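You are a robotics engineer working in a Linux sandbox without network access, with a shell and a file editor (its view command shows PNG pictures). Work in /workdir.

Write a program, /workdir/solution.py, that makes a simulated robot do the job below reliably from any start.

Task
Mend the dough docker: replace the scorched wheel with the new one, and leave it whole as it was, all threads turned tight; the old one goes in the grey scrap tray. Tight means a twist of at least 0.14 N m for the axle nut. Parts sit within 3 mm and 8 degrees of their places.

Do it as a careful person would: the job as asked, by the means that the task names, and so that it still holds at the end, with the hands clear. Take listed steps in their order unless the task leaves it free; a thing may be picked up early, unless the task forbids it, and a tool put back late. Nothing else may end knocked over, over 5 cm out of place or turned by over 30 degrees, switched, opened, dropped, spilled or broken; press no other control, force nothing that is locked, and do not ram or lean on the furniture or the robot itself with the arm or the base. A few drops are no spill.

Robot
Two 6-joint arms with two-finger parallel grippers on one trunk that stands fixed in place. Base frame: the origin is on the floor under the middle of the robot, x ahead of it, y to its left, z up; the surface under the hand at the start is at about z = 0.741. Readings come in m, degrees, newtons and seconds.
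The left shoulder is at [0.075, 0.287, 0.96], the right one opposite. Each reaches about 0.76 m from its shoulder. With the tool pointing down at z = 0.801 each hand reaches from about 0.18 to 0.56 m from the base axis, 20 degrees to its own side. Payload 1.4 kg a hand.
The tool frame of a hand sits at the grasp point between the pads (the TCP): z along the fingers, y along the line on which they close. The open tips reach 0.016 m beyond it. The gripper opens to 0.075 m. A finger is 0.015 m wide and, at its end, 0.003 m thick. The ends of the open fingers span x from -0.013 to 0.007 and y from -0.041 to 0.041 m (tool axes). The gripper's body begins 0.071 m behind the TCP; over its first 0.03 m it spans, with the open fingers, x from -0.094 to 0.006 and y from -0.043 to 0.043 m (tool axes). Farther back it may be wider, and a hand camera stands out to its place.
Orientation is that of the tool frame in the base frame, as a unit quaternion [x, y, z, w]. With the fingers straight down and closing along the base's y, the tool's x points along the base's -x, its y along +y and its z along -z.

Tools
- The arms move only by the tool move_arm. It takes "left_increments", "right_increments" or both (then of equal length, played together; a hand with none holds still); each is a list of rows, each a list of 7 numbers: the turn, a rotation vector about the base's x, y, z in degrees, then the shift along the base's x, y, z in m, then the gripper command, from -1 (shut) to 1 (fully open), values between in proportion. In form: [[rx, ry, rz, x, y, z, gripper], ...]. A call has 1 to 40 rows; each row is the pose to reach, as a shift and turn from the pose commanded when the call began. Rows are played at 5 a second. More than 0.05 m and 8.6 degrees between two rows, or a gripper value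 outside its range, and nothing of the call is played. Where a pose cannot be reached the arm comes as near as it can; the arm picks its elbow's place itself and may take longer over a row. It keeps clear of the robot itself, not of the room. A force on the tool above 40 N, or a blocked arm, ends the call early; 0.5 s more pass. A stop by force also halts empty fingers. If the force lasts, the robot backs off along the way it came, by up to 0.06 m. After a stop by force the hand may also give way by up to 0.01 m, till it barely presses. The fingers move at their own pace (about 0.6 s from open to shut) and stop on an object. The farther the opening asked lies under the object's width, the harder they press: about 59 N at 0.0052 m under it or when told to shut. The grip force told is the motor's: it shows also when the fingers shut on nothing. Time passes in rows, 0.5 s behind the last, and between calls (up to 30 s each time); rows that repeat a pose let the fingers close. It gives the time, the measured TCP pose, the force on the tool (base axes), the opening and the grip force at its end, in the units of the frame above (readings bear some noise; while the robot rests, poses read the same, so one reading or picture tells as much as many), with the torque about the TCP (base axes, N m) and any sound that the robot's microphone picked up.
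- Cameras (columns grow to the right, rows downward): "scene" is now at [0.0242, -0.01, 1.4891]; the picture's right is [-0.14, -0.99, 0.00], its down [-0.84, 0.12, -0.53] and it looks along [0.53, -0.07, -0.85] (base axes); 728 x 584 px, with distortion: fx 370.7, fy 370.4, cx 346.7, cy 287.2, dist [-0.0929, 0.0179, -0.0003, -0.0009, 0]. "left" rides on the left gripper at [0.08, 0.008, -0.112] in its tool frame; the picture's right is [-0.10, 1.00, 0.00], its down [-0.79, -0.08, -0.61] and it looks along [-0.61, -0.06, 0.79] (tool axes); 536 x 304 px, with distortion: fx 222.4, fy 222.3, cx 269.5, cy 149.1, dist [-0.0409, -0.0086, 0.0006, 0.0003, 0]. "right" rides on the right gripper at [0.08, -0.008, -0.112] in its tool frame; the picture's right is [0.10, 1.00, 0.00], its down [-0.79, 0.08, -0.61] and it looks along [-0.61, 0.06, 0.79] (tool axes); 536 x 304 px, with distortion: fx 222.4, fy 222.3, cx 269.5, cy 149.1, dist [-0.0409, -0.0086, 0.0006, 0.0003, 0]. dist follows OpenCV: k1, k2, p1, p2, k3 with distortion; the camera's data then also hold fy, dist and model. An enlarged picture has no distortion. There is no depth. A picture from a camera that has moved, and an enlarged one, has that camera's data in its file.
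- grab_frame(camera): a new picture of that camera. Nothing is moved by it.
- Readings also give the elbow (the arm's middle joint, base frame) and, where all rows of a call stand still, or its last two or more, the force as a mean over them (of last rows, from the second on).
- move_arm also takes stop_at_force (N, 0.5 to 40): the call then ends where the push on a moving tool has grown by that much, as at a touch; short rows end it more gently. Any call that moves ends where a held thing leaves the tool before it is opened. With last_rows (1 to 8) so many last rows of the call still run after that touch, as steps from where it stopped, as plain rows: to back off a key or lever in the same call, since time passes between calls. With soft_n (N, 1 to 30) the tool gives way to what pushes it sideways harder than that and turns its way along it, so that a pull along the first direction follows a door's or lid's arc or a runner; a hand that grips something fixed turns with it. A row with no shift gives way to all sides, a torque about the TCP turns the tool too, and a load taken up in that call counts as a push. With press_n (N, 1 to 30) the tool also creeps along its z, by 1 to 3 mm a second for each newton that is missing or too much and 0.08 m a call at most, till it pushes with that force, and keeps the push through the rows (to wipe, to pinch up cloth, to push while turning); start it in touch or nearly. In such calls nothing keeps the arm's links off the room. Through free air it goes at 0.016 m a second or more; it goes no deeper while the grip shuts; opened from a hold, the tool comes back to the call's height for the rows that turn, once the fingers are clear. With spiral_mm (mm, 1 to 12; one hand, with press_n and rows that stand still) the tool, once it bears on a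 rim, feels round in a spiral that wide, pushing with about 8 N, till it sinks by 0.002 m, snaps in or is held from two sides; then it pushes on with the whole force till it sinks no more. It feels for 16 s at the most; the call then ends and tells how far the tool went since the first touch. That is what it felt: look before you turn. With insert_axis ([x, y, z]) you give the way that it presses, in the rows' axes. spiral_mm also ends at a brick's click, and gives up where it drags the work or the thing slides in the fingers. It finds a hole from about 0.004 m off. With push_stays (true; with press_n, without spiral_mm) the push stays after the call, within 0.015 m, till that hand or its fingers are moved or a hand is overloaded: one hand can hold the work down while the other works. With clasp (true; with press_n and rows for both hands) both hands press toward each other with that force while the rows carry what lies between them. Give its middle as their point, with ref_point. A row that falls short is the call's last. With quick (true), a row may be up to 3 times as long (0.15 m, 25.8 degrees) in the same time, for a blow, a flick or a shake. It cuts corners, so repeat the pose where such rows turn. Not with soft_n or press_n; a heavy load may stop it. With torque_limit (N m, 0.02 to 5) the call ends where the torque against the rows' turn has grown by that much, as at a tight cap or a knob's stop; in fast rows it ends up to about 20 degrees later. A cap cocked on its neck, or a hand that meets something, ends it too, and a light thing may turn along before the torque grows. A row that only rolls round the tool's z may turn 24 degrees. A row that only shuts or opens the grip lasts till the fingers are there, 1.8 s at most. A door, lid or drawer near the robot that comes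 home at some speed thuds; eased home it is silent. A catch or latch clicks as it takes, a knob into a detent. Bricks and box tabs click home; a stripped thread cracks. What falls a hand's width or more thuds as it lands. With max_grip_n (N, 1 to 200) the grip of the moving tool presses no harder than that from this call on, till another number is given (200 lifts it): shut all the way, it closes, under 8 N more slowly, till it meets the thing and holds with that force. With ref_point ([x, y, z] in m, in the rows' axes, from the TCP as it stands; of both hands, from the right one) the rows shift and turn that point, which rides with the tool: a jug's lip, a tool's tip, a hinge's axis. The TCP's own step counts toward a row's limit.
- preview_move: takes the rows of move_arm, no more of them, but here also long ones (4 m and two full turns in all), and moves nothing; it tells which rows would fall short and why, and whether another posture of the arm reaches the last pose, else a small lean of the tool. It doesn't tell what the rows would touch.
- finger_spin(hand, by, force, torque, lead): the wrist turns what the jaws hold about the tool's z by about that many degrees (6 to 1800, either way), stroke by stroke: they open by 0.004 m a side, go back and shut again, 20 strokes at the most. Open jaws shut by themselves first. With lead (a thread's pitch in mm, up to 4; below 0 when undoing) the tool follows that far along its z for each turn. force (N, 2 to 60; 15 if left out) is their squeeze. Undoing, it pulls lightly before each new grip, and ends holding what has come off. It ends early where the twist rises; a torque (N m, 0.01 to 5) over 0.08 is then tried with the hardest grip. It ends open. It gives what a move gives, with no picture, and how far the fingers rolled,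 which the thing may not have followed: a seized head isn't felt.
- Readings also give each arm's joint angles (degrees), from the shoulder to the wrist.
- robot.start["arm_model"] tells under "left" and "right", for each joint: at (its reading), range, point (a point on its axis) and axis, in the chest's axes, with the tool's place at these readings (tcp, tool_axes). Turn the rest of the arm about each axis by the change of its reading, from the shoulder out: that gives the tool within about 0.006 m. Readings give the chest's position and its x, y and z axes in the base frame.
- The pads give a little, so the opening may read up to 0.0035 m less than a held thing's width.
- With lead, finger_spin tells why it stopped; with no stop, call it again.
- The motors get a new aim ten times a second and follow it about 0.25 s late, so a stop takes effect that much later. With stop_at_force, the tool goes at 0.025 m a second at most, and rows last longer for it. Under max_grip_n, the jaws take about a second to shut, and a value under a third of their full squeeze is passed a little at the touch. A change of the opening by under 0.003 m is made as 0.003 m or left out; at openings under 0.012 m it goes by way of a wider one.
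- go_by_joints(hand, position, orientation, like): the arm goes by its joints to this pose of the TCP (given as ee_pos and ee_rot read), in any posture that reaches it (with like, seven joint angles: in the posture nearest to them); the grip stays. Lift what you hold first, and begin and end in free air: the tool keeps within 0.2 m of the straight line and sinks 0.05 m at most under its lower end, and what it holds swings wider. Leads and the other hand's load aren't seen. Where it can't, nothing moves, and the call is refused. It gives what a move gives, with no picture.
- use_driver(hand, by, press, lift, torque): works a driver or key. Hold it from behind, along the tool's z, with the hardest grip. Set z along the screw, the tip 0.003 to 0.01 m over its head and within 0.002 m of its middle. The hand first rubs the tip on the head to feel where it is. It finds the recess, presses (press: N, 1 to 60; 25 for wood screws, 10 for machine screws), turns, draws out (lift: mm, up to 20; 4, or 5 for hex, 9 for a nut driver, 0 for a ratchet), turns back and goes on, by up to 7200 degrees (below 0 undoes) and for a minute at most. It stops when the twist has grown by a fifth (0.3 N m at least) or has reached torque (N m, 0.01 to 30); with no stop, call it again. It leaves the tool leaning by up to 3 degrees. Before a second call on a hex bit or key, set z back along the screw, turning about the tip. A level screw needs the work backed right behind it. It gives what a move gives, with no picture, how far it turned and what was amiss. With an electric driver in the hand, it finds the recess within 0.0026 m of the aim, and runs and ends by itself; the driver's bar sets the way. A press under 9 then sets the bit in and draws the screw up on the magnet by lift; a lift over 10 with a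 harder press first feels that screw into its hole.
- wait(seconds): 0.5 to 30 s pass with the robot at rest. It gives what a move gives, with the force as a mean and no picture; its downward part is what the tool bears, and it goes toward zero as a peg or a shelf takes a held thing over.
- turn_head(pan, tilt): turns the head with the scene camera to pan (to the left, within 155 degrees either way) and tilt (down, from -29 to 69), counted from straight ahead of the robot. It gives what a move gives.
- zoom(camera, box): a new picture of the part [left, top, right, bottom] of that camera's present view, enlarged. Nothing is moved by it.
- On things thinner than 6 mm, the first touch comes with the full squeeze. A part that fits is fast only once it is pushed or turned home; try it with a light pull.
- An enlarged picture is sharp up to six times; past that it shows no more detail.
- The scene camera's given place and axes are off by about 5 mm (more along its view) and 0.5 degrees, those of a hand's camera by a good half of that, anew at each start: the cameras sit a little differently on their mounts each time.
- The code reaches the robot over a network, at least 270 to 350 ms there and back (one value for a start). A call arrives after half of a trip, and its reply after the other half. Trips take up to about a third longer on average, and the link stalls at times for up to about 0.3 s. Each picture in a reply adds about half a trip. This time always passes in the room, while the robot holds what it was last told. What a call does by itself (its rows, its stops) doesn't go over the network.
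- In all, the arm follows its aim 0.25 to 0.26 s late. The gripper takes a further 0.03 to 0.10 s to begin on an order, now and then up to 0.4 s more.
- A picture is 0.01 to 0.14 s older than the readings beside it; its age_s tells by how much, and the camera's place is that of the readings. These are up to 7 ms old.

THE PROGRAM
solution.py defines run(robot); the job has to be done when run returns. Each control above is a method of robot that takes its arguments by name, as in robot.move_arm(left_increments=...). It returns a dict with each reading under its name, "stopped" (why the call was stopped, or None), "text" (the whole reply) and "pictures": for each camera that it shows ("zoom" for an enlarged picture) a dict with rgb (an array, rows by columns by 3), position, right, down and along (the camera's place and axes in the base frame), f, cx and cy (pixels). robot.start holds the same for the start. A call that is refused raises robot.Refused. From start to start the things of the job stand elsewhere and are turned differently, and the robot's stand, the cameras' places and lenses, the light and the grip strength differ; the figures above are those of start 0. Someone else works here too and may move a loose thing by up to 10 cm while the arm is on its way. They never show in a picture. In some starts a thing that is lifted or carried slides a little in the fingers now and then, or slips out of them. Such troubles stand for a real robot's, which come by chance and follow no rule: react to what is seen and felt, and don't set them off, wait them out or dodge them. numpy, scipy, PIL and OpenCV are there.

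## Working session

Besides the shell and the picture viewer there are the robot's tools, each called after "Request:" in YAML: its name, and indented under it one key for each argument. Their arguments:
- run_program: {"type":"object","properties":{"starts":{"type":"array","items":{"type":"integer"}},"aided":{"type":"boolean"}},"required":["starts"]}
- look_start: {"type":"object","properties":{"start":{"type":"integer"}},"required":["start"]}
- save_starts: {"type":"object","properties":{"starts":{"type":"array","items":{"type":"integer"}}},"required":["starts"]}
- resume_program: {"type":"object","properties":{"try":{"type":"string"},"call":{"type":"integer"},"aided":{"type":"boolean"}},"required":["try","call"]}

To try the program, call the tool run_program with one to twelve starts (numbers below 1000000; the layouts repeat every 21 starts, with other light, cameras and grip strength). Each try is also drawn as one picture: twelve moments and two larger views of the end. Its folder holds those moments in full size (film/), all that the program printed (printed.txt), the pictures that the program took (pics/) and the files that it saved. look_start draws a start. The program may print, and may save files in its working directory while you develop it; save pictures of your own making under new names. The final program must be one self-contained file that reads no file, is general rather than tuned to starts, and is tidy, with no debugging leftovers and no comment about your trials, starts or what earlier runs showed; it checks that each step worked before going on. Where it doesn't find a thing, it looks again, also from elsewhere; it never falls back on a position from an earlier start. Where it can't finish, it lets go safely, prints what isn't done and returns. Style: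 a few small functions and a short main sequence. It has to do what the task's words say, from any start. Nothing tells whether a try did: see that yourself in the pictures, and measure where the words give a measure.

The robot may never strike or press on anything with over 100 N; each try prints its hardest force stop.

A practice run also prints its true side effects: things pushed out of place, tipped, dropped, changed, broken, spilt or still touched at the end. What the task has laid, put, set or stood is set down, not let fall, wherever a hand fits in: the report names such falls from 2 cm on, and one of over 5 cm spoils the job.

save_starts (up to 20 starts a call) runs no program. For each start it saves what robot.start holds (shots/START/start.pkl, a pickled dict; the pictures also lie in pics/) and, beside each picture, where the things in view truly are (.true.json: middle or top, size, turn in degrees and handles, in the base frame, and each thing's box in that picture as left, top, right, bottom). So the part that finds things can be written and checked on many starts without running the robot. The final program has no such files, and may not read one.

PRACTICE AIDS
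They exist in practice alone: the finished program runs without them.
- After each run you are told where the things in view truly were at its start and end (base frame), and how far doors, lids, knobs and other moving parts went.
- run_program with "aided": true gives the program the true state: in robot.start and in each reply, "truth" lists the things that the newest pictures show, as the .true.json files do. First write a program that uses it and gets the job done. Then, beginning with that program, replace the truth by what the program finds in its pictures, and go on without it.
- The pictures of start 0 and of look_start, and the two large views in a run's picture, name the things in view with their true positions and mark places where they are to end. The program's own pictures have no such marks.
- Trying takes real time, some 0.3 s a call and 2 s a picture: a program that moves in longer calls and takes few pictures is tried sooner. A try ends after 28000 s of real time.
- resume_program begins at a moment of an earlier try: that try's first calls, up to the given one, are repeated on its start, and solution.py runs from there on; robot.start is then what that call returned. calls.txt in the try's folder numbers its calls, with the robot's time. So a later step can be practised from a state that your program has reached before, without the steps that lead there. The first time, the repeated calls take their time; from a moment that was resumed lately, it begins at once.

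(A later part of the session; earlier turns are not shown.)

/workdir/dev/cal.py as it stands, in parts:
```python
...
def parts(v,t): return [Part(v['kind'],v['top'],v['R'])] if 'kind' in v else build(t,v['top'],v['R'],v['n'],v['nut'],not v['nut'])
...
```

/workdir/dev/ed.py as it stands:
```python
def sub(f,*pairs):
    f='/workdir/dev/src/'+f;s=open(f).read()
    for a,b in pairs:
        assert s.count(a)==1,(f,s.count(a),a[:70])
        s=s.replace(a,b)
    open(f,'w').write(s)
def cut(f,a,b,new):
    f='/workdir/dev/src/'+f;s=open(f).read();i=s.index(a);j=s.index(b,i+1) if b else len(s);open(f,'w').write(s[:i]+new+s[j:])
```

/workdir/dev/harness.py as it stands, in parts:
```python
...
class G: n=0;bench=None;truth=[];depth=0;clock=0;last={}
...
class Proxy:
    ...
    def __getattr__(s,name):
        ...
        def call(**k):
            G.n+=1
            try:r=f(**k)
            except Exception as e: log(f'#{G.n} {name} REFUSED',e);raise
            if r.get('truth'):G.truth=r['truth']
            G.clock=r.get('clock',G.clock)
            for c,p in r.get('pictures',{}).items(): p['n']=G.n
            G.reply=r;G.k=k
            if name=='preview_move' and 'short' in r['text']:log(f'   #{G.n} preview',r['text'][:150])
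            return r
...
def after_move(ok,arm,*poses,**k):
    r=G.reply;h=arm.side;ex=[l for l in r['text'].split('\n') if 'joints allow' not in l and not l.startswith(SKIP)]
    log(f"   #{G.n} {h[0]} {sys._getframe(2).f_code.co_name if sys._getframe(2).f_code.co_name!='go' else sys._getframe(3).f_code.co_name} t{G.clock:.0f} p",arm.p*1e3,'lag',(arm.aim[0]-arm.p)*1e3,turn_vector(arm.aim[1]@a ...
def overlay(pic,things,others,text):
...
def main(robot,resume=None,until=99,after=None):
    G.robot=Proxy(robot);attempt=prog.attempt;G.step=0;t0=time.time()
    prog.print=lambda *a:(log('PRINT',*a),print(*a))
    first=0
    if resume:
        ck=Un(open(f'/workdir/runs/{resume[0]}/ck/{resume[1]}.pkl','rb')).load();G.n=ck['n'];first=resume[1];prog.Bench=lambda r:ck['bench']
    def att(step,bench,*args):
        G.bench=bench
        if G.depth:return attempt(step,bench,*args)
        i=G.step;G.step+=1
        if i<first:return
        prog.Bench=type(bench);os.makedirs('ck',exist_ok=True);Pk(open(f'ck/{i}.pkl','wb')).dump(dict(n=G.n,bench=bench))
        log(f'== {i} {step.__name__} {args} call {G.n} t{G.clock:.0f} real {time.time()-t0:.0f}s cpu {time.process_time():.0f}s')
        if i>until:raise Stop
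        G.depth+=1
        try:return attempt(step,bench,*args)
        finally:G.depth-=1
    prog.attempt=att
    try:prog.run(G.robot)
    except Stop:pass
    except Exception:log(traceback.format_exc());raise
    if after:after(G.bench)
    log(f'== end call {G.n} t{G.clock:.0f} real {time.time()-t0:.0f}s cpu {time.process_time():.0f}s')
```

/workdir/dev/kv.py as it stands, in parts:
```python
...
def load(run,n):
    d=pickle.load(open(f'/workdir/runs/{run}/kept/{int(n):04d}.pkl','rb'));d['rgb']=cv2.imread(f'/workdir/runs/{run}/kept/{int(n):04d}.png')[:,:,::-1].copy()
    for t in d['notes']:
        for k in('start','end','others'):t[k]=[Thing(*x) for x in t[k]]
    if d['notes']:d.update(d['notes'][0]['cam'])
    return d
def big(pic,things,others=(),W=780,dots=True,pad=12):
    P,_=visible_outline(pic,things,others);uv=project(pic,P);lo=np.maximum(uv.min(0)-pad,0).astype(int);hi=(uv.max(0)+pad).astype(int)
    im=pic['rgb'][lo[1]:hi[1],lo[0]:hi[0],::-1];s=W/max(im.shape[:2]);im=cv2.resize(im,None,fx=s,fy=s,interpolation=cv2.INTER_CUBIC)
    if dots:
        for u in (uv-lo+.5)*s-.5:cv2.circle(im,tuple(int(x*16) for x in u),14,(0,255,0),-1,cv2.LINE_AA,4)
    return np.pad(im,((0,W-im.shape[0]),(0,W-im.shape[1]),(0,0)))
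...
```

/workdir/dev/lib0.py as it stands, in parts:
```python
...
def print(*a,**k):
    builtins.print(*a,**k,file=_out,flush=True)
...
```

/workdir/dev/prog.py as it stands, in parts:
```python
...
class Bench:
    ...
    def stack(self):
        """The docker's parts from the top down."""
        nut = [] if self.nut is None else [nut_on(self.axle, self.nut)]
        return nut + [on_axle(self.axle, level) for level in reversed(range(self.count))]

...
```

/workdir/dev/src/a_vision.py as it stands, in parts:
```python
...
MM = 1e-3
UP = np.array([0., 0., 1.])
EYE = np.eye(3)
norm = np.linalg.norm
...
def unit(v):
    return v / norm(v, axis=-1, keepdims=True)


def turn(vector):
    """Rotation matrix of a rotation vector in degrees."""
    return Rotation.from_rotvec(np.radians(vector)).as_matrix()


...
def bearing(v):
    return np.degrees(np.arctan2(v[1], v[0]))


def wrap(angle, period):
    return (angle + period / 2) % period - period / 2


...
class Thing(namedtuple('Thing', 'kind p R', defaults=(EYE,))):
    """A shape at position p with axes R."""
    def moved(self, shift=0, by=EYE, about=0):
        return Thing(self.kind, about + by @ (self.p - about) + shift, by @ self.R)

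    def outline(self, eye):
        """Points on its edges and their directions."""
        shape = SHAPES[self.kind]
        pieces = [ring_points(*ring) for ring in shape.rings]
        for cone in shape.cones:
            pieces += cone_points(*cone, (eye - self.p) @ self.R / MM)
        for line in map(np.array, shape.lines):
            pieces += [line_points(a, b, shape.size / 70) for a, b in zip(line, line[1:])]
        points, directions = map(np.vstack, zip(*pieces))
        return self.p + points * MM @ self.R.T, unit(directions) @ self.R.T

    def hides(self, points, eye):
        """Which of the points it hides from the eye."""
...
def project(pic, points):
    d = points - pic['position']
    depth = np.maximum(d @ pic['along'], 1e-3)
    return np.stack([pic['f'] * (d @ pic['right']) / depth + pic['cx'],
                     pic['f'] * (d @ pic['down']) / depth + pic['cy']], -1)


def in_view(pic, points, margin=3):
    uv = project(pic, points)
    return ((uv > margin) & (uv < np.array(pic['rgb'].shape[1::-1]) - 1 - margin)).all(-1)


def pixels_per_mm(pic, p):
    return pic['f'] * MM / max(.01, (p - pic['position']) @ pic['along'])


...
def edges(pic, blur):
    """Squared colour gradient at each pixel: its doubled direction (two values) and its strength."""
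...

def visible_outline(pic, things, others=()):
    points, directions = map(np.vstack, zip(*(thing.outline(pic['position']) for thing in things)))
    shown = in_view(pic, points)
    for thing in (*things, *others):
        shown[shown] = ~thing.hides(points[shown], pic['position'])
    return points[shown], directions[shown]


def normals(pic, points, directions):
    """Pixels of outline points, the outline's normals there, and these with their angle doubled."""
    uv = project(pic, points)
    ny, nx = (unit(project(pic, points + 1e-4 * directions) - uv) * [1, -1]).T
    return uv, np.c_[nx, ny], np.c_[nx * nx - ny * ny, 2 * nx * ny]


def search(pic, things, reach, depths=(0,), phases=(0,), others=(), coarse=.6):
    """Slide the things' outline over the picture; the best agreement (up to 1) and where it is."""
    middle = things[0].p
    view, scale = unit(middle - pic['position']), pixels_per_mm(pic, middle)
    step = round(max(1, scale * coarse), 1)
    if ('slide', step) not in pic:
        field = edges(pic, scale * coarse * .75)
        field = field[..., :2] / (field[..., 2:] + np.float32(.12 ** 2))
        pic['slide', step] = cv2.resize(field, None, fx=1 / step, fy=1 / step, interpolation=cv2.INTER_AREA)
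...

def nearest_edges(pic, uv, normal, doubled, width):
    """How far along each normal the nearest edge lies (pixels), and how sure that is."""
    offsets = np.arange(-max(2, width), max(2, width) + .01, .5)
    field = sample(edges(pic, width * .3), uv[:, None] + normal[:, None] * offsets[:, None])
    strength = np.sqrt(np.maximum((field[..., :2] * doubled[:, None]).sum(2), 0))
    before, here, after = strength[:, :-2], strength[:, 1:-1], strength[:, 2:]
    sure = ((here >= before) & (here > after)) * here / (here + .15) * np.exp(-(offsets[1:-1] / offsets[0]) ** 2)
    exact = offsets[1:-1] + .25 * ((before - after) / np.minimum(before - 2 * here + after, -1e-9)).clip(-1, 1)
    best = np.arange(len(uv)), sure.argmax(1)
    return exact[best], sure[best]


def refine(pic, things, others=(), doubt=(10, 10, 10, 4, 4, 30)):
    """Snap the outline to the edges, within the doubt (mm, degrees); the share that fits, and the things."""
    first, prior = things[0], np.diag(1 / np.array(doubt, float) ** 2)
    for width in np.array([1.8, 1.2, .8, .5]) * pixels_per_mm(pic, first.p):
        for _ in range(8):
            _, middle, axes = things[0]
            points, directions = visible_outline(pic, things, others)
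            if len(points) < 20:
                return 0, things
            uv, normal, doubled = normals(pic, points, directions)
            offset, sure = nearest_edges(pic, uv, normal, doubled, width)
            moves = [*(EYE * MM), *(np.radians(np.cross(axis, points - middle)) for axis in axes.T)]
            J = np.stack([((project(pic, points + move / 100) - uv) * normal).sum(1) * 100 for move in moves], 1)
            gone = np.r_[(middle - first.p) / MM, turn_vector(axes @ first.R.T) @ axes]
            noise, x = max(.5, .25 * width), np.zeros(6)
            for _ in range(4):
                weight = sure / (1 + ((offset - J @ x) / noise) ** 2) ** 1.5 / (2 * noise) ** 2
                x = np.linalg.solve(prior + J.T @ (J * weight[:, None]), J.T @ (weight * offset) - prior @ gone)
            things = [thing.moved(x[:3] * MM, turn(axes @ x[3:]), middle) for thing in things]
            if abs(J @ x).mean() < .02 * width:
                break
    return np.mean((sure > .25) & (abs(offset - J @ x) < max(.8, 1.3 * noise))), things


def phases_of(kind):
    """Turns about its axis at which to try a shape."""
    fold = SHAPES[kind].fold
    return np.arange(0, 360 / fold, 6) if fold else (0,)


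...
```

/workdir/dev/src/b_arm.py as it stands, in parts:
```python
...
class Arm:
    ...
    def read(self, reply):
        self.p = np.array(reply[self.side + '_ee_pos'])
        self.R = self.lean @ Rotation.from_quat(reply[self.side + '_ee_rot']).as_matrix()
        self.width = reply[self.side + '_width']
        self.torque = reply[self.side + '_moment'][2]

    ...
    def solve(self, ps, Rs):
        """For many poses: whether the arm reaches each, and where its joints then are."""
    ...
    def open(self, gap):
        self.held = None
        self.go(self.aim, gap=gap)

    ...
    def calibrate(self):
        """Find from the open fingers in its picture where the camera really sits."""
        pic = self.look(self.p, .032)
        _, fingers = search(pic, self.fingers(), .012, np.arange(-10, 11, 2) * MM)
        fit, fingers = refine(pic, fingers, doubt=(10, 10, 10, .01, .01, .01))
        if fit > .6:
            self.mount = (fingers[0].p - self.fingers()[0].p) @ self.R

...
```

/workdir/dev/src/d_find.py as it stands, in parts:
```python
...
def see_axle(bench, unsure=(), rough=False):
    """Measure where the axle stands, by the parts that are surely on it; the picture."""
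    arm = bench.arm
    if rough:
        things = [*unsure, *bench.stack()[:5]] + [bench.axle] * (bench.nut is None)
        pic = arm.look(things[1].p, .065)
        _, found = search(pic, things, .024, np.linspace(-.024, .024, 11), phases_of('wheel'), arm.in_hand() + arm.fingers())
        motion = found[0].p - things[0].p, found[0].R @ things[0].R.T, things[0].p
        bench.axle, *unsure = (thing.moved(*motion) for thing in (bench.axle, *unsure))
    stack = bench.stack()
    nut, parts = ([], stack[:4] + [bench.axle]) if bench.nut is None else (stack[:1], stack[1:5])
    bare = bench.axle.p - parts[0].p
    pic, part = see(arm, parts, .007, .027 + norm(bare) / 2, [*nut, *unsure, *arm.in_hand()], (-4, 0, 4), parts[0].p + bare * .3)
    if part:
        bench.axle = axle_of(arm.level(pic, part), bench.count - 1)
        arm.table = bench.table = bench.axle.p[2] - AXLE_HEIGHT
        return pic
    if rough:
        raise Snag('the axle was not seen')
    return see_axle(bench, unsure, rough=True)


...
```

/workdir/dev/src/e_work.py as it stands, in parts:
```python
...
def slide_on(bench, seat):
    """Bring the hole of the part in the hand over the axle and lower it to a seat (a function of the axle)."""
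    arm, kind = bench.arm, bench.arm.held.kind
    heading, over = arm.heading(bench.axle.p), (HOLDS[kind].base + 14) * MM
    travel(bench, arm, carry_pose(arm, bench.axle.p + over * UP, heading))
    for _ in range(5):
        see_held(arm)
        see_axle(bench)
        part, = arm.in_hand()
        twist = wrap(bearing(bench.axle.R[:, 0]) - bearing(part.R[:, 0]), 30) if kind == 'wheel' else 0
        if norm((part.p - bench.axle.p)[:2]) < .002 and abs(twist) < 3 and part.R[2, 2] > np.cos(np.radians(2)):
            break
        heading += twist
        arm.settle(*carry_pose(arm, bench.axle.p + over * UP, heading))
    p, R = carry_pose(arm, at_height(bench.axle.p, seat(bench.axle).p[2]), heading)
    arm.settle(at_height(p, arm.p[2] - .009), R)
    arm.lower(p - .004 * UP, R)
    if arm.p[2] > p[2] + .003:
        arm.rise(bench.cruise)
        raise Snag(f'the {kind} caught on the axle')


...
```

Request:
run_program:
  starts: [0,1,2,4]
  aided: true

```text
start 0: the program ran to its end; ended at 421 s after 217 calls; force stops 0; side effects: none; picture: runs/014_start0/film.png
truly, at the start (base frame, m): spiked wheel middle [0.496, 0.028, 0.767], turned -92.0 degrees; spiked wheel middle [0.496, 0.028, 0.791], turned -92.0 degrees; spiked wheel middle [0.496, 0.028, 0.814], turned -92.0 degrees; new wheel middle [0.469, 0.225, 0.747], turned 34.0 degrees; spiked wheel middle [0.496, 0.028, 0.862], turned -92.0 degrees; spiked wheel middle [0.496, 0.028, 0.886], turned -92.0 degrees; axle nut middle [0.496, 0.028, 0.905], turned -106.0 degrees; scorched wheel middle [0.496, 0.028, 0.838], turned -92.0 degrees; grey scrap tray top [0.378, -0.296, 0.745], turned -96.0 degrees; docker frame middle [0.493, -0.063, 0.831], turned -92.0 degrees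; scrap tray middle [0.378, -0.296, 0.756], turned -96.0 degrees
truly, at the end (base frame, m): spiked wheel middle [0.496, 0.029, 0.767], turned -92.0 degrees; spacer middle [0.496, 0.029, 0.779], turned -92.0 degrees; spiked wheel middle [0.496, 0.029, 0.791], turned -92.0 degrees; spiked wheel middle [0.496, 0.029, 0.814], turned -92.0 degrees; new wheel middle [0.469, 0.225, 0.747], turned 34.0 degrees; spacer middle [0.496, 0.029, 0.85], turned -92.0 degrees; spiked wheel middle [0.387, -0.036, 0.747], turned -107.0 degrees; spacer middle [0.443, 0.132, 0.747], turned -84.0 degrees; spiked wheel middle [0.385, 0.059, 0.747], turned -120.0 degrees; axle nut middle [0.519, 0.129, 0.75], turned 66.0 degrees; scorched wheel middle [0.496, 0.029, 0.838], turned -92.0 degrees; grey scrap tray top [0.378, -0.296, 0.745], turned -96.0 degrees; docker frame middle [0.493, -0.062, 0.831], turned -92.0 degrees; scrap tray middle [0.378, -0.296, 0.756], turned -96.0 degrees; docker leaflet middle [0.699, 0.052, 0.874], turned -95.0 degrees

start 1: the program ran to its end; ended at 452 s after 236 calls; force stops 0; side effects: none; picture: runs/014_start1/film.png
truly, at the start (base frame, m): spiked wheel middle [0.504, 0.026, 0.769], turned -103.0 degrees; spiked wheel middle [0.504, 0.026, 0.792], turned -103.0 degrees; spiked wheel middle [0.504, 0.026, 0.816], turned -103.0 degrees; new wheel middle [0.402, 0.107, 0.749], turned -163.0 degrees; spiked wheel middle [0.504, 0.026, 0.864], turned -103.0 degrees; spiked wheel middle [0.504, 0.026, 0.888], turned -103.0 degrees; axle nut middle [0.504, 0.026, 0.906], turned -103.0 degrees; scorched wheel middle [0.504, 0.026, 0.84], turned -103.0 degrees; grey scrap tray top [0.538, -0.324, 0.747], turned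 -119.0 degrees; docker frame middle [0.484, -0.063, 0.833], turned -103.0 degrees
truly, at the end (base frame, m): spiked wheel middle [0.503, 0.026, 0.769], turned -100.0 degrees; spiked wheel middle [0.503, 0.026, 0.792], turned -100.0 degrees; spiked wheel middle [0.503, 0.026, 0.816], turned -100.0 degrees; new wheel middle [0.402, 0.107, 0.749], turned -163.0 degrees; spacer middle [0.503, 0.026, 0.852], turned -100.0 degrees; spiked wheel middle [0.342, -0.085, 0.749], turned -122.0 degrees; spiked wheel middle [0.382, 0.008, 0.749], turned -127.0 degrees; axle nut middle [0.56, 0.124, 0.752], turned 84.0 degrees; scorched wheel middle [0.503, 0.026, 0.84], turned -100.0 degrees; grey scrap tray top [0.538, -0.324, 0.747], turned -119.0 degrees; docker frame middle [0.484, -0.062, 0.833], turned -103.0 degrees; scrap tray middle [0.538, -0.324, 0.758], turned -119.0 degrees; docker leaflet middle [0.784, -0.046, 0.875], turned -97.0 degrees

start 2: the program ran to its end; ended at 378 s after 200 calls; force stops 0; side effects: none; picture: runs/014_start2/film.png
truly, at the start (base frame, m): spiked wheel middle [0.505, 0.076, 0.771], turned -100.0 degrees; spacer middle [0.505, 0.076, 0.783], turned -100.0 degrees; spiked wheel middle [0.505, 0.076, 0.795], turned -100.0 degrees; spacer middle [0.505, 0.076, 0.807], turned -100.0 degrees; spiked wheel middle [0.505, 0.076, 0.818], turned -100.0 degrees; spacer middle [0.505, 0.076, 0.83], turned -100.0 degrees; new wheel middle [0.452, 0.359, 0.751], turned -28.0 degrees; spacer middle [0.505, 0.076, 0.854], turned -100.0 degrees; spiked wheel middle [0.505, 0.076, 0.866], turned -100.0 degrees; spacer middle [0.505, 0.076, 0.878], turned -100.0 degrees; spiked wheel middle [0.505, 0.076, 0.89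], turned -100.0 degrees; axle nut middle [0.505, 0.076, 0.91], turned -144.0 degrees; scorched wheel middle [0.505, 0.076, 0.842], turned -100.0 degrees; grey scrap tray top [0.477, -0.29, 0.749], turned -82.0 degrees; scrap tray middle [0.477, -0.29, 0.76], turned -82.0 degrees; docker frame middle [0.489, -0.013, 0.835], turned -100.0 degrees
truly, at the end (base frame, m): spiked wheel middle [0.505, 0.077, 0.771], turned -100.0 degrees; spiked wheel middle [0.505, 0.077, 0.795], turned -100.0 degrees; spiked wheel middle [0.505, 0.077, 0.819], turned -100.0 degrees; new wheel middle [0.452, 0.359, 0.751], turned -28.0 degrees; spacer middle [0.505, 0.077, 0.855], turned -100.0 degrees; spiked wheel middle [0.383, 0.012, 0.751], turned -117.0 degrees; spacer middle [0.441, 0.184, 0.751], turned -93.0 degrees; spiked wheel middle [0.399, 0.107, 0.751], turned -105.0 degrees; axle nut middle [0.52, 0.184, 0.754], turned 40.0 degrees; scorched wheel middle [0.505, 0.077, 0.843], turned -100.0 degrees; grey scrap tray top [0.477, -0.29, 0.749], turned -82.0 degrees; docker frame middle [0.489, -0.013, 0.835], turned -100.0 degrees; scrap tray middle [0.477, -0.29, 0.76], turned -82.0 degrees; docker leaflet middle [0.73, 0.032, 0.878], turned -113.0 degrees

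start 4: the program ran to its end; ended at 438 s after 229 calls; force stops 0; side effects: none; picture: runs/014_start4/film.png
truly, at the start (base frame, m): spiked wheel middle [0.476, 0.077, 0.762], turned -90.0 degrees; spiked wheel middle [0.476, 0.077, 0.786], turned -90.0 degrees; spiked wheel middle [0.476, 0.077, 0.809], turned -90.0 degrees; new wheel middle [0.445, 0.319, 0.742], turned 83.0 degrees; spiked wheel middle [0.476, 0.077, 0.857], turned -90.0 degrees; spiked wheel middle [0.476, 0.077, 0.881], turned -90.0 degrees; axle nut middle [0.476, 0.077, 0.9], turned 145.0 degrees; scorched wheel middle [0.476, 0.077, 0.833], turned -90.0 degrees; grey scrap tray top [0.407, -0.231, 0.74], turned -62.0 degrees; docker frame middle [0.476, -0.014, 0.826], turned -90.0 degrees; scrap tray middle [0.407, -0.231, 0.751], turned -62.0 degrees; docker leaflet middle [0.691, 0.116, 0.869], turned -70.0 degrees
truly, at the end (base frame, m): spiked wheel middle [0.475, 0.077, 0.762], turned -106.0 degrees; spiked wheel middle [0.475, 0.077, 0.786], turned -106.0 degrees; spiked wheel middle [0.475, 0.077, 0.81], turned -106.0 degrees; new wheel middle [0.445, 0.319, 0.742], turned 83.0 degrees; spacer middle [0.474, 0.077, 0.846], turned -126.0 degrees; spiked wheel middle [0.297, 0.074, 0.742], turned -112.0 degrees; spacer middle [0.38, 0.017, 0.742], turned -105.0 degrees; spiked wheel middle [0.437, 0.197, 0.742], turned -78.0 degrees; axle nut middle [0.382, 0.116, 0.745], turned 128.0 degrees; scorched wheel middle [0.474, 0.077, 0.834], turned -109.0 degrees; grey scrap tray top [0.407, -0.231, 0.74], turned -62.0 degrees; docker frame middle [0.476, -0.014, 0.826], turned -89.0 degrees; scrap tray middle [0.407, -0.231, 0.751], turned -62.0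 degrees; docker leaflet middle [0.691, 0.116, 0.869], turned -70.0 degrees
```

```bash
cd /workdir/runs; grep -H "^==" 014_*/out.txt
```

```text
014_start0/out.txt:== 0 survey () call 0 t0 real 0s cpu 0s
014_start0/out.txt:== 1 take_nut_off () call 14 t11 real 87s cpu 31s
014_start0/out.txt:== 2 take_off (10, 'wheel 6') call 143 t310 real 1243s cpu 36s
014_start0/out.txt:== 3 take_off (9, 'spacer 5') call 167 t346 real 1289s cpu 37s
014_start0/out.txt:== 4 take_off (8, 'wheel 5') call 192 t383 real 1343s cpu 38s
014_start0/out.txt:== 5 take_off (7, 'spacer 4') call 217 t421 real 1392s cpu 39s
014_start0/out.txt:== end call 217 t421 real 1392s cpu 39s
014_start1/out.txt:== 0 survey () call 0 t0 real 0s cpu 0s
014_start1/out.txt:== 1 take_nut_off () call 14 t10 real 89s cpu 33s
014_start1/out.txt:== 2 take_off (10, 'wheel 6') call 160 t341 real 1325s cpu 37s
014_start1/out.txt:== 3 take_off (9, 'spacer 5') call 183 t374 real 1360s cpu 38s
014_start1/out.txt:== 4 take_off (8, 'wheel 5') call 210 t413 real 1426s cpu 39s
014_start1/out.txt:== 5 take_off (7, 'spacer 4') call 236 t452 real 1469s cpu 40s
014_start1/out.txt:== end call 236 t452 real 1469s cpu 40s
014_start2/out.txt:== 0 survey () call 0 t0 real 0s cpu 0s
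014_start2/out.txt:== 1 take_nut_off () call 15 t11 real 91s cpu 32s
014_start2/out.txt:== 2 take_off (10, 'wheel 6') call 126 t268 real 1046s cpu 36s
014_start2/out.txt:== 3 take_off (9, 'spacer 5') call 149 t302 real 1092s cpu 37s
014_start2/out.txt:== 4 take_off (8, 'wheel 5') call 173 t338 real 1138s cpu 38s
014_start2/out.txt:== 5 take_off (7, 'spacer 4') call 200 t378 real 1191s cpu 39s
014_start2/out.txt:== end call 200 t378 real 1191s cpu 39s
014_start4/out.txt:== 0 survey () call 0 t0 real 0s cpu 0s
014_start4/out.txt:== 1 take_nut_off () call 14 t10 real 91s cpu 32s
014_start4/out.txt:== 2 take_off (10, 'wheel 6') call 152 t324 real 1351s cpu 37s
014_start4/out.txt:== 3 take_off (9, 'spacer 5') call 177 t361 real 1395s cpu 38s
014_start4/out.txt:== 4 take_off (8, 'wheel 5') call 204 t399 real 1440s cpu 39s
014_start4/out.txt:== 5 take_off (7, 'spacer 4') call 229 t437 real 1496s cpu 40s
014_start4/out.txt:== end call 229 t437 real 1496s cpu 40s
```

```bash
cd /workdir/runs; sed -n '/^== 2/,/^== 4/p' 014_start4/out.txt | cut -c1-175; for s in 0 1 2 4; do echo; grep -E "^\s+\*|lift|rough|looks" 014_start$s/out.txt | awk '/\*/{printf "%s:%s:%s/%s ",substr($2,1,8),substr($3,1,1),$5,$7} /lift /&&!/\*/{printf "L%s ",$2} /rough/{printf "R%s ",$3} /looks/{printf "[%s %s %s] ",$(NF-2),$(NF-1),$NF}' | sed 's/0\./\./g'; done
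```

```text
== 2 take_off (10, 'wheel 6') call 152 t324 real 1351s cpu 37s
   #153 l rise t328 p [373.7 124.4 941.2] lag [ 0.4 -0.5  3.7] [ 0.1 -0.3  0.2] h-30 F [-2.6  1.6 -1.5] Mz -0.05 w 47.9  
   #154 l travel t330 p [471.8  84.0 945.0] lag [ 1.0  1.1 -0.1] [0.0 0.1 0.1] h-28 F [-4.9  2.3 -1.7] Mz 0.01 w 67.9  
   #155 l travel t331 p [473.1  84.1 940.3] lag [-0.3  1.0 -3.6] [ 0.2  0.3 -0.0] h-27 F [ 0.6 -0.9  0.9] Mz -0.04 w 67.9  
  *156 see_axle spacer score 0.44 fit 0.67 p [479.6  82.1 865.7] tilt [-0.9  0.4] yaw 1
      lean [ 0.1 -2.1  0.0] p [478.4  82.6 865.6]
  *156 lift_over wheel score 0.46 fit 0.75 p [478.5  82.8 877.4] tilt [ 0.4 -0.5] yaw -2
      lift -0.08
   #157 l settle t334 p [472.0  85.3 898.3] lag [-0.2  0.7 -3.0] [ 0.1  0.1 -0.1] h-27 F [ 0.4 -1.2  1.8] Mz 0.02 w 67.9  
   #158 l lower t335 p [471.1  85.6 894.5] lag [ 0.4  1.1 -3.2] [ 0.3  0.2 -0.0] h-27 F [ 1.0 -0.1  0.2] Mz 0.03 w 67.9  
   #159 l lower t336 p [472.6  86.4 889.9] lag [-0.4  0.7 -2.6] [ 0.3  0.3 -0.2] h-27 F [ 0.2 -0.7  0.0] Mz -0.01 w 67.9  
   #160 l settle t337 p [471.1  86.8 888.5] lag [ 0.3 -0.2 -1.2] [ 0.3  0.1 -0.3] h-27 F [0.4 0.0 0.9] Mz 0.01 w 67.9  
   #161 l settle t338 p [470.9  86.5 888.3] lag [ 1.2 -0.7 -1.0] [ 0.2 -0.1  0.1] h-28 F [-3.2  1.1 -0.1] Mz 0.05 w 67.9  
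   #162 l shut t340 p [472.1  85.6 888.3] lag [-0.0  0.2 -1.0] [ 0.5  0.1 -0.1] h-28 F [-0.6  0.7 -0.8] Mz 0.00 w 53.2  
   #163 l rise t343 p [471.0  85.8 938.2] lag [1.1 0.0 6.8] [ 0.1 -0.8 -0.0] h-28 F [ 0.6  0.1 -0.5] Mz 0.01 w 53.2  
   way way_to_park wheel ('left', '[440.0 200.0 738.5]', 'swing 0', 30, '[25.7 41.1]')
   #165 l travel t345 p [431.8 201.7 942.8] lag [0.0 0.5 2.2] [-0.1 -0.5  0.1] h-15 F [ 2.7 -1.0  0.5] Mz 0.06 w 53.2  
   #166 l travel t348 p [432.0 201.2 820.4] lag [-0.2  1.0 -1.0] [-0.0  0.1  0.1] h-15 F [0.6 0.1 0.5] Mz 0.03 w 53.2  
      rough max 0.58 n>1.5: 0
  *168 see_held wheel score 0.60 fit 0.79 p [440.8 198.8 811.5] tilt [ 0.5 -0.3] yaw 13
   #169 l settle t352 p [431.5 202.2 760.8] lag [-0.3  0.3 -1.3] [ 0.1 -0.0  0.1] h-15 F [1.3 0.0 0.2] Mz 0.00 w 53.2  
   #170 l lower t353 p [431.3 201.5 756.8] lag [-0.3  1.3 -1.3] [ 0.1 -0.1  0.2] h-15 F [-0.6  0.1  0.6] Mz -0.05 w 53.2  
   #171 l lower t354 p [430.9 202.6 753.1] lag [ 0.0  1.2 -0.8] [ 0.2 -0.1  0.1] h-15 F [-0.2 -0.5  0.1] Mz -0.02 w 53.2  
   #172 l lower t355 p [430.7 202.7 748.9] lag [ 0.6  1.0 -0.6] [ 0.3 -0.4  0.1] h-15 F [ 0.6 -0.1  1.4] Mz 0.00 w 53.2  
   #173 l lower t356 p [431.3 202.8 748.0] lag [ 0.5  0.7 -3.7] [ 0.3 -0.3  0.1] h-15 F [-4.4 -1.4  7.7] Mz 0.16 w 53.2  
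   #174 l lower t357 p [431.2 202.7 747.9] lag [ 0.5  0.5 -7.6] [ 0.3 -0.2  0.0] h-15 F [-5.5 -0.1 10.7] Mz 0.15 w 53.2  
   #175 l open t359 p [430.6 201.4 748.5] lag [ 1.1  1.8 -8.2] [ 0.5 -0.5  0.2] h-15 F [-0.6  0.1 -0.8] Mz -0.01 w 68.3  
      TRUE spiked wheel 0.437 0.197 0.742 y-78 t0
   #176 l rise t361 p [430.6 202.1 783.7] lag [1.1 1.1 3.8] [ 0.2 -0.3  0.4] h-15 F [ 0.5 -0.4 -0.4] Mz -0.01 w 68.3  
  *177 see_loose wheel score 0.69 fit 0.77 p [437.7 197.9 736.7] tilt [0.5 0.3] yaw 13
      looks wheel 6 True face [179.5 158.5 140.5] rel 0.44 0.48 0.45
      lean [ 0.3 -2.6  0.0] p [438.1 198.2 736.7]
== 3 take_off (9, 'spacer 5') call 177 t361 real 1395s cpu 38s
   #178 l rise t364 p [431.3 202.2 940.5] lag [0.4 1.0 4.5] [ 0.1 -0.3  0.5] h-15 F [-0.2  0.6 -2.6] Mz -0.04 w 68.3  
   #179 l travel t366 p [471.5  87.1 944.3] lag [ 0.0 -1.0  0.7] [-0.2  0.1 -0.2] h-27 F [-3.9  2.9 -2.0] Mz 0.00 w 39.3  
   #180 l travel t367 p [473.0  87.4 940.0] lag [-1.5 -1.3 -2.6] [-0.0  0.3 -0.3] h-27 F [ 1.3 -0.6  1.4] Mz 0.05 w 39.3  
  *181 see_axle wheel score 0.50 fit 0.69 p [476.9  80.8 853.8] tilt [-0.3 -0.1] yaw 1
      lean [ 0.3 -2.3  0.0] p [476.5  80.7 853.7]
  *181 lift_over spacer score 0.84 fit 0.86 p [476.8  81.2 866.1] tilt [ 0.2 -0.2] yaw 1
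      lift 0.47
   #182 l settle t370 p [469.7  84.9 887.0] lag [-0.1 -0.6 -2.5] [-0.0  0.0 -0.2] h-28 F [ 0.4  0.1 -0.1] Mz -0.01 w 39.3  
   #183 l lower t372 p [470.6  84.0 883.4] lag [-1.0 -0.4 -2.9] [-0.1  0.1 -0.5] h-28 F [0.6 0.1 0.3] Mz -0.02 w 39.3  
   #184 l lower t372 p [468.6  84.8 877.4] lag [-0.0 -0.9 -0.9] [-0.1 -0.0 -0.6] h-28 F [0.2 0.1 0.8] Mz -0.01 w 39.3  
   #185 l settle t374 p [469.8  85.9 877.4] lag [-0.2 -2.5 -0.9] [ 0.0 -0.0 -0.6] h-28 F [ 2.8 -2.6  0.3] Mz 0.06 w 39.3  
   #186 l settle t375 p [469.0  84.0 877.1] lag [ 0.4 -2.3 -0.6] [ 0.2 -0.0 -0.3] h-28 F [-1.0  0.6 -0.7] Mz 0.01 w 39.3  
   #187 l shut t376 p [469.8  83.5 876.9] lag [-0.4 -1.8 -0.4] [ 0.0  0.2 -0.0] h-28 F [-0.6 -0.2 -0.4] Mz 0.01 w 24.1  
   #188 l rise t380 p [470.0  83.1 940.1] lag [-0.6 -1.4  4.9] [-0.2 -0.4 -0.0] h-28 F [-0.6  0.0 -1.1] Mz -0.03 w 24.1  
   way way_to_park spacer ('left', '[380.0  20.0 738.5]', 'swing 0', 30, '[30.0  inf]')
   #190 l travel t382 p [375.0  27.7 942.5] lag [-1.1 -2.3  2.5] [-0.2 -0.4 -0.1] h-41 F [-3.2  2.7 -1.4] Mz 0.09 w 24.1  
   #191 l travel t385 p [374.3  25.6 820.8] lag [-0.4 -0.2 -1.3] [ 0.2 -0.1 -0.0] h-41 F [-2.8  1.3  1.3] Mz 0.01 w 24.1  
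      rough max 0.51 n>1.5: 0
  *193 see_held spacer score 0.81 fit 0.89 p [381.0  18.9 808.6] tilt [0.1 0.3] yaw -12
   #194 l settle t388 p [373.2  26.2 765.1] lag [-0.4  0.5 -2.2] [0.3 0.0 0.0] h-41 F [ 0.5 -0.1  0.9] Mz 0.00 w 24.1  
   #195 l lower t389 p [372.0  27.2 760.3] lag [ 0.5 -0.1 -1.4] [ 0.3  0.0 -0.1] h-41 F [0.3 0.7 0.7] Mz -0.04 w 24.1  
   #196 l lower t390 p [371.3  27.1 755.9] lag [ 2.0 -0.5 -0.4] [-0.0 -0.3 -0.2] h-41 F [-2.8  2.1  1.4] Mz -0.01 w 24.1  
   #197 l settle t392 p [372.3  27.6 755.4] lag [ 2.6 -1.5  0.1] [-0.2 -0.7 -0.3] h-41 F [-1.4  0.8  1.1] Mz -0.01 w 24.1  
   #198 l settle t393 p [374.8  24.6 756.2] lag [ 0.6  0.6 -0.7] [ 0.1 -0.2 -0.1] h-41 F [ 1.1 -1.0  1.0] Mz -0.01 w 24.1  
   #199 l lower t394 p [373.0  27.2 752.5] lag [ 0.5  0.0 -1.0] [ 0.1 -0.2  0.2] h-41 F [0.1 0.4 0.4] Mz 0.03 w 24.1  
   #200 l lower t395 p [374.2  26.5 750.1] lag [-0.9  0.2 -2.6] [ 0.2  0.0 -0.0] h-41 F [-0.7  0.1  1.4] Mz -0.01 w 24.1  
   #201 l lower t396 p [374.2  24.0 749.9] lag [-2.2  2.9 -6.4] [0.6 0.5 0.0] h-41 F [-3.0  2.8  2.9] Mz -0.03 w 24.1  
   #202 l open t397 p [375.6  24.3 750.4] lag [-3.6  2.6 -6.9] [ 0.8  0.8 -0.1] h-41 F [-0.9  0.2  1.2] Mz -0.01 w 39.1  
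      TRUE spacer 0.380 0.017 0.742 y-105 t0
   #203 l rise t399 p [370.2  29.2 786.7] lag [ 1.8 -2.3  4.2] [-0.1 -0.4 -0.1] h-41 F [ 0.8 -0.9 -1.3] Mz 0.00 w 39.1  
  *204 see_loose spacer score 0.93 fit 0.93 p [382.6  20.3 738.4] tilt [ 0.3 -0.7] yaw -12
      looks spacer 5 True face [142.0  60.0  48.0] rel 0.20 -0.45 -0.57
      lean [-0.4 -2.7 -0.0] p [382.9  19.7 738.5]
== 4 take_off (8, 'wheel 5') call 204 t399 real 1440s cpu 39s

calibrat:f:.93/.86 calibrat:f:.90/.79 find_doc:w:.39/.65 find_tra:t:.94/.36 find_par:w:.67/.69 [.30 .34 .39] see_axle:w:.38/.73 see_axle:w:.52/.73 lift_ove:n:.81/.75 L1.03 see_axle:w:.35/.55 lift_ove:n:.74/.64 L2.82 see_axle:w:.35/.64 lift_ove:n:.66/.65 L4.09 see_axle:w:.42/.64 lift_ove:n:.79/.70 L5.31 see_axle:w:.45/.62 lift_ove:n:.80/.67 L6.61 see_axle:w:.40/.60 lift_ove:n:.74/.71 L7.12 see_axle:w:.38/.59 lift_ove:n:.62/.75 L7.6 see_axle:w:.38/.59 lift_ove:n:.58/.75 L7.75 R.65 see_held:n:.75/.78 see_loos:n:.76/.78 [-.66 -.66 -.68] see_axle:s:.43/.70 lift_ove:w:.56/.78 L-.06 R.51 see_held:w:.61/.78 see_loos:w:.67/.81 [.31 .34 .40] see_axle:w:.51/.67 lift_ove:s:.86/.89 L-.02 R.60 see_held:s:.79/.89 see_loos:s:.94/.93 [.24 -.62 -.79] see_axle:s:.46/.69 lift_ove:w:.62/.74 L.04 R.55 see_held:w:.70/.81 see_loos:w:.66/.80 [.30 .34 .40] 
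calibrat:f:.96/.94 calibrat:f:.92/.91 find_doc:w:.41/.61 find_tra:t:.94/.42 find_par:w:.65/.62 [.14 .17 .31] see_axle:w:.48/.68 see_axle:w:.52/.69 lift_ove:n:.72/.62 L-.17 see_axle:w:.30/.48 lift_ove:n:.78/.67 L1.38 see_axle:w:.29/.43 lift_ove:n:.76/.69 L2.67 see_axle:w:.33/.47 lift_ove:n:.72/.71 L3.98 see_axle:w:.33/.45 lift_ove:n:.79/.72 L5.13 see_axle:w:.34/.48 lift_ove:n:.79/.74 L6.25 see_axle:w:.32/.45 lift_ove:n:.70/.74 L7.38 see_axle:w:.32/.48 lift_ove:n:.70/.78 L7.52 R.58 see_held:n:.70/.72 see_loos:n:.78/.77 [-.82 -.90 -.76] see_axle:s:.46/.60 lift_ove:w:.52/.73 L.35 R.88 see_held:w:.68/.77 see_loos:w:.63/.76 [.16 .19 .33] see_axle:w:.51/.66 lift_ove:s:.90/.91 L.02 R2.17 see_held:s:.77/.88 see_loos:s:.94/.88 [.17 -.80 -.58] see_axle:s:.49/.61 lift_ove:w:.61/.71 L.15 R.71 see_held:w:.71/.78 see_loos:w:.65/.80 [.14 .17 .32] 
calibrat:f:.96/.93 calibrat:f:.81/.80 find_doc:w:.40/.59 find_tra:t:.91/.29 find_par:w:.63/.67 [.29 .33 .41] see_axle:w:.45/.69 see_axle:w:.49/.71 lift_ove:n:.78/.78 L2.1 see_axle:w:.50/.72 lift_ove:n:.80/.70 L3.73 see_axle:w:.45/.55 lift_ove:n:.83/.77 L5.3 see_axle:w:.46/.58 lift_ove:n:.81/.74 L6.21 see_axle:w:.46/.60 lift_ove:n:.71/.75 L7.42 see_axle:w:.47/.59 lift_ove:n:.70/.77 L7.64 R.46 see_held:n:.77/.76 see_loos:n:.78/.79 [-.71 -.77 -.64] see_axle:s:.44/.70 lift_ove:w:.50/.77 L.11 R.57 see_held:w:.58/.76 see_loos:w:.68/.80 [.30 .32 .42] see_axle:w:.51/.64 lift_ove:s:.88/.91 L.03 R.39 see_held:s:.83/.91 see_loos:s:.94/.94 [.12 -.48 -.78] see_axle:s:.49/.59 lift_ove:w:.62/.74 L.09 R.74 see_held:w:.67/.77 see_loos:w:.67/.81 [.28 .29 .38] 
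calibrat:f:.94/.86 calibrat:f:.90/.87 find_doc:w:.45/.63 find_tra:t:.92/.28 find_par:w:.74/.67 [.44 .47 .47] see_axle:w:.47/.73 see_axle:w:.53/.72 lift_ove:n:.78/.79 L.58 see_axle:w:.49/.68 lift_ove:n:.73/.71 L2.07 see_axle:w:.50/.69 lift_ove:n:.67/.71 L3.39 see_axle:w:.48/.60 lift_ove:n:.78/.76 L4.63 see_axle:w:.44/.58 lift_ove:n:.79/.77 L5.73 see_axle:w:.44/.54 lift_ove:n:.75/.66 L6.71 see_axle:w:.42/.58 lift_ove:n:.60/.77 L7.61 see_axle:w:.41/.55 lift_ove:n:.57/.74 L7.59 R.46 see_held:n:.75/.76 see_loos:n:.78/.78 [-.52 -.52 -.50] see_axle:s:.44/.67 lift_ove:w:.46/.75 L-.08 R.58 see_held:w:.60/.79 see_loos:w:.69/.77 [.44 .48 .45] see_axle:w:.50/.69 lift_ove:s:.84/.86 L.47 R.51 see_held:s:.81/.89 see_loos:s:.93/.93 [.20 -.45 -.57] see_axle:s:.42/.65 lift_ove:w:.68/.75 L-.02 R.79 see_held:w:.55/.85 see_loos:w:.67/.79 [.44 .50 .47] 
```

```bash
cd /workdir/dev && python3 - <<'E'
from ed import *
cut('a_vision.py','def visible_outline(','def normals','''def visible_outline(pic, things, others=()):
    """Points on the edges that show, their directions, and which of the things each belongs to."""
    outlines = [thing.outline(pic['position']) for thing in things]
    points, directions = map(np.vstack, zip(*outlines))
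    owners = np.repeat(range(len(things)), [len(own) for own, _ in outlines])
    shown = in_view(pic, points)
    for thing in (*things, *others):
        shown[shown] = ~thing.hides(points[shown], pic['position'])
    return points[shown], directions[shown], owners[shown]


''')
cut('a_vision.py','def search(','def nearest_edges','''def agreement(field, cells, doubled, n):
    """How well an outline's directions agree with those of a padded field, for each shift by up to n cells."""
    (left, top), (right, bottom) = cells.min(0), cells.max(0) + 1
    template = np.zeros((bottom - top, right - left, 2), np.float32)
    np.add.at(template, (cells[:, 1] - top, cells[:, 0] - left), doubled)
    return cv2.matchTemplate(field[top:bottom + 2 * n, left:right + 2 * n], template, cv2.TM_CCORR)


def search(pic, things, reach, depths=(0,), phases=(0,), others=(), coarse=.6):
    """Slide the things over the picture together, each spun as suits it; the best agreement (up to 1) and where."""
    middle = things[0].p
    view, scale = unit(middle - pic['position']), pixels_per_mm(pic, middle)
    step = round(max(1, scale * coarse), 1)
    if ('slide', step) not in pic:
        field = edges(pic, scale * coarse * .75)
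        field = field[..., :2] / (field[..., 2:] + np.float32(.12 ** 2))
        pic['slide', step] = cv2.resize(field, None, fx=1 / step, fy=1 / step, interpolation=cv2.INTER_AREA)
    n = int(reach / MM * scale / step)
    field = np.pad(pic['slide', step], ((n, n + 2), (n, n + 2), (0, 0)))
    scores = np.zeros((len(things), len(phases), len(depths), 2 * n + 1, 2 * n + 1), np.float32)
    for a, phase in enumerate(phases):
        points, directions, owners = visible_outline(pic, [thing.spun(phase) for thing in things], others)
        for b, depth in enumerate(depths):
            shown = in_view(pic, points + view * depth)
            uv, _, doubled = normals(pic, points + view * depth, directions)
            cells = np.round((uv + .5) / step - .5).astype(int)
            for owner in set(owners[shown]):
                own = shown & (owners == owner)
                scores[owner, a, b] = agreement(field, cells[own], doubled[own], n) / max(60, len(points))
    total = scores.max(1).sum(0)
    b, j, i = np.unravel_index(total.argmax(), total.shape)
    slide = ((i - n) * pic['right'] + (j - n) * pic['down']) * step
    shift = view * depths[b] + slide * MM / pixels_per_mm(pic, middle + view * depths[b])
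    return total.max(), [thing.spun(phases[a]).moved(shift) for thing, a in zip(things, scores[:, :, b, j, i].argmax(1))]


''')
cut('a_vision.py','def refine(','def phases_of','''def refine(pic, things, others=(), doubt=(10, 10, 10, 4, 30)):
    """Snap the outline to the edges, within the doubt of x, y, z, tilt and spin; the share that fits, and the things."""
    prior = np.diag(np.repeat(doubt, [1, 1, 1, 2, len(things)]) ** -2.)
    gone = np.zeros(len(prior))
    for width in np.array([1.8, 1.2, .8, .5]) * pixels_per_mm(pic, things[0].p):
        for _ in range(8):
            _, middle, axes = things[0]
            points, directions, owners = visible_outline(pic, things, others)
            if len(points) < 20:
                return 0, things
            uv, normal, doubled = normals(pic, points, directions)
            offset, sure = nearest_edges(pic, uv, normal, doubled, width)
            moves = [*(EYE * MM), *(np.radians(np.cross(axis, points - middle)) for axis in axes.T)]
            J = np.stack([((project(pic, points + move / 100) - uv) * normal).sum(1) * 100 for move in moves], 1)
            J = np.c_[J[:, :5], J[:, 5:] * np.eye(len(things))[owners]]
            noise, x = max(.5, .25 * width), np.zeros(len(prior))
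            for _ in range(4):
                weight = sure / (1 + ((offset - J @ x) / noise) ** 2) ** 1.5 / (2 * noise) ** 2
                x = np.linalg.solve(prior + J.T @ (J * weight[:, None]), J.T @ (weight * offset) - prior @ gone)
            gone += x
            things = [thing.spun(spin).moved(x[:3] * MM, turn(axes[:, :2] @ x[3:5]), middle)
                      for thing, spin in zip(things, x[5:])]
            if abs(J @ x).mean() < .02 * width:
                break
    return np.mean((sure > .25) & (abs(offset - J @ x) < max(.8, 1.3 * noise))), things


''')
sub('a_vision.py',('''    def outline(self, eye):''','''    def spun(self, angle):
        return Thing(self.kind, self.p, self.R @ turn(UP * angle))

    def outline(self, eye):'''))
sub('b_arm.py',('doubt=(10, 10, 10, .01, .01, .01)','doubt=(10, 10, 10, .01, .01)'))
import re
s=open('src/d_find.py').read()
s=re.sub(r'doubt=\(([^,]+), ([^,]+), ([^,]+), ([^,]+), \4, ([^,)]+)\)',r'doubt=(\1, \2, \3, \4, \5)',s)
open('src/d_find.py','w').write(s)
sub('d_find.py',('(-4, 0, 4), parts[0].p','phases_of(\'wheel\'), parts[0].p'),
('''        motion = found[0].p - things[0].p, found[0].R @ things[0].R.T, things[0].p
        bench.axle, *unsure = (thing.moved(*motion) for''','''        bench.axle, *unsure = (thing.moved(found[0].p - things[0].p) for'''))
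sub('e_work.py',('''        twist = wrap(bearing(bench.axle.R[:, 0]) - bearing(part.R[:, 0]), 30) if kind == 'wheel' else 0
''',''),(' and abs(twist) < 3',''),('''        heading += twist
''',''))
E
grep -n "doubt=" src/*.py | cut -c1-170; sed -i 's/P,_=visible_outline/P,*_=visible_outline/' harness.py kv.py
python3 - <<'E'
s=open('/workdir/dev/harness.py').read()
s=s.replace("            try:r=f(**k)\n","            t0=time.time()\n            try:r=f(**k);G.real=time.time()-t0\n").replace("t{G.clock:.0f} p\",","t{G.clock:.0f}/{G.real:.0f} p\",")
open('/workdir/dev/harness.py','w').write(s)
E
./build.sh; cat > t11.py <<'E'
from kv import *
import glob,time
rng=np.random.default_rng(0)
for run in sys.argv[1:]:
  out=[]
  for f in sorted(glob.glob(f'/workdir/runs/{run}/kept/*.pkl')):
    p=load(run,f[-8:-4])
    for t in p['notes'][:1]:
        if t['who']!='see_axle':continue
        d=rng.uniform(-.005,.005,3);t0=time.time()
        th=[x.moved(d) for x in t['end']]
        s,th=search(p,th,.007,np.linspace(-.007,.007,5),phases_of('wheel')+rng.uniform(0,6),t['others'])
        fit,th=refine(p,th,t['others'])
        out.append('%.2f/%.2f>%.2f/%.2f d%.1f t%.1f %s'%(t['score'],t['fit'],s,fit,norm(th[0].p-t['end'][0].p)*1e3,np.degrees(norm(th[0].R[:,2]-t['end'][0].R[:,2])),[int(bearing(x.R[:,0])%30) for x in th if x.kind=='wheel']))
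  print(run,'%.1fs'%(time.time()-t0),' | '.join(out).replace('0.','.'))
E
python3 t11.py 013_start3 014_start{0,1,2,4}
```

```text
src/a_vision.py:273:def refine(pic, things, others=(), doubt=(10, 10, 10, 4, 30)):
src/b_arm.py:170:        fit, fingers = refine(pic, fingers, doubt=(10, 10, 10, .01, .01))
src/d_find.py:94:    _, stack = refine(pic, stack, bench.stack()[:1], doubt=(10, 10, 8, .3, 30))
src/d_find.py:108:        _, (tray,) = refine(pic, things, doubt=(10, 10, .3, .1, 10))
src/d_find.py:135:        fit, (part,) = refine(pic, things, bench.stack(), doubt=(10, 10, .3, .5, 30))
src/d_find.py:156:def see(arm, things, reach, radius, others=(), phases=(0,), middle=None, doubt=(10, 10, 10, 4, 30)):
src/d_find.py:169:    _, part = see(arm, arm.in_hand(), .008, .026, phases=phases_of(arm.held.kind), doubt=(5, 5, 5, 10, 30))
src/d_find.py:200:    _, (tray,) = refine(pic, things, others, doubt=(10, 10, 2, .3, 10))
src/d_find.py:215:            fit, (part,) = refine(pic, [part], others, doubt=(.15, .15, 5, 4, 30))
013_start3 0.3s .42/.59>.45/.59 d.1 t.0 [9, 9] | .52/.60>.43/.59 d.1 t.1 [9, 9] | .50/.60>.48/.60 d.0 t.1 [10, 10] | .52/.63>.46/.63 d.0 t.0 [9, 9] | .52/.62>.46/.63 d.1 t.1 [9, 9] | .52/.59>.45/.61 d.1 t.2 [9, 10] | .51/.60>.47/.61 d.2 t.1 [9, 10] | .50/.59>.45/.60 d.2 t.3 [9, 9] | .31/.35>.26/.36 d2.5 t1.1 [9, 10] | .28/.35>.27/.33 d.9 t.5 [9, 5] | .29/.37>.25/.39 d.0 t.1 [9, 9] | .31/.36>.26/.38 d.8 t.4 [9, 10] | .31/.38>.27/.38 d.2 t.2 [9, 10] | .30/.38>.27/.38 d.5 t.4 [9, 10] | .29/.38>.28/.38 d.3 t.1 [9, 9] | .31/.38>.25/.40 d.1 t.4 [9, 8] | .30/.40>.29/.41 d.1 t.0 [9, 9] | .32/.36>.32/.38 d.9 t.5 [9, 9]
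014_start0 0.4s .38/.73>.38/.73 d.1 t.1 [27, 27] | .52/.73>.41/.74 d.0 t.0 [26, 27] | .35/.55>.44/.77 d.2 t.2 [4, 27] | .35/.64>.48/.73 d.2 t.1 [4, 27] | .42/.64>.48/.74 d.2 t.1 [4, 27] | .45/.62>.47/.74 d.3 t.2 [4, 27] | .40/.60>.46/.74 d.3 t.2 [4, 27] | .38/.59>.41/.71 d.2 t.2 [4, 27] | .38/.59>.43/.73 d.2 t.2 [4, 27] | .43/.70>.43/.70 d.0 t.0 [27, 27] | .51/.67>.41/.70 d.1 t.0 [27, 27] | .46/.69>.28/.40 d17.3 t.7 [28, 22]
014_start1 0.3s .48/.68>.41/.69 d.1 t.0 [17, 17] | .52/.69>.40/.68 d.1 t.1 [17, 17] | .30/.48>.44/.69 d.5 t.3 [6, 18] | .29/.43>.46/.68 d.9 t.7 [5, 18] | .33/.47>.38/.67 d.6 t.3 [5, 18] | .33/.45>.42/.64 d.4 t.1 [5, 18] | .34/.48>.40/.56 d.3 t.4 [5, 22] | .32/.45>.37/.57 d.3 t.2 [5, 3] | .32/.48>.41/.55 d.2 t.4 [5, 21] | .46/.60>.34/.62 d.2 t.0 [18, 18] | .51/.66>.51/.67 d.1 t.0 [18, 18] | .49/.61>.48/.62 d.2 t.1 [20, 21]
014_start2 0.3s .45/.69>.46/.69 d.1 t.0 [20, 20] | .49/.71>.46/.71 d.0 t.0 [20, 20] | .50/.72>.41/.72 d.0 t.0 [21, 21] | .45/.55>.42/.69 d.4 t.2 [18, 20] | .46/.58>.46/.67 d.1 t.2 [18, 20] | .46/.60>.41/.71 d.1 t.2 [18, 20] | .47/.59>.39/.73 d.2 t.2 [18, 20] | .44/.70>.38/.71 d.0 t.1 [20, 20] | .51/.64>.46/.64 d.0 t.0 [20, 20] | .49/.59>.42/.61 d.0 t.0 [20, 20]
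014_start4 0.3s .47/.73>.41/.74 d.0 t.0 [0, 0] | .53/.72>.36/.72 d.0 t.0 [0, 0] | .49/.68>.42/.68 d.0 t.0 [0, 0] | .50/.69>.47/.70 d.1 t.1 [0, 0] | .48/.60>.48/.68 d.7 t.5 [29, 0] | .44/.58>.39/.69 d.2 t.2 [28, 0] | .44/.54>.39/.69 d2.2 t.7 [28, 0] | .42/.58>.41/.54 d.2 t.2 [28, 26] | .41/.55>.38/.48 d2.4 t1.0 [27, 14] | .44/.67>.47/.67 d.2 t.0 [0, 0] | .50/.69>.42/.68 d.0 t.0 [0, 0] | .42/.65>.29/.57 d2.9 t.5 [1, 27]
```

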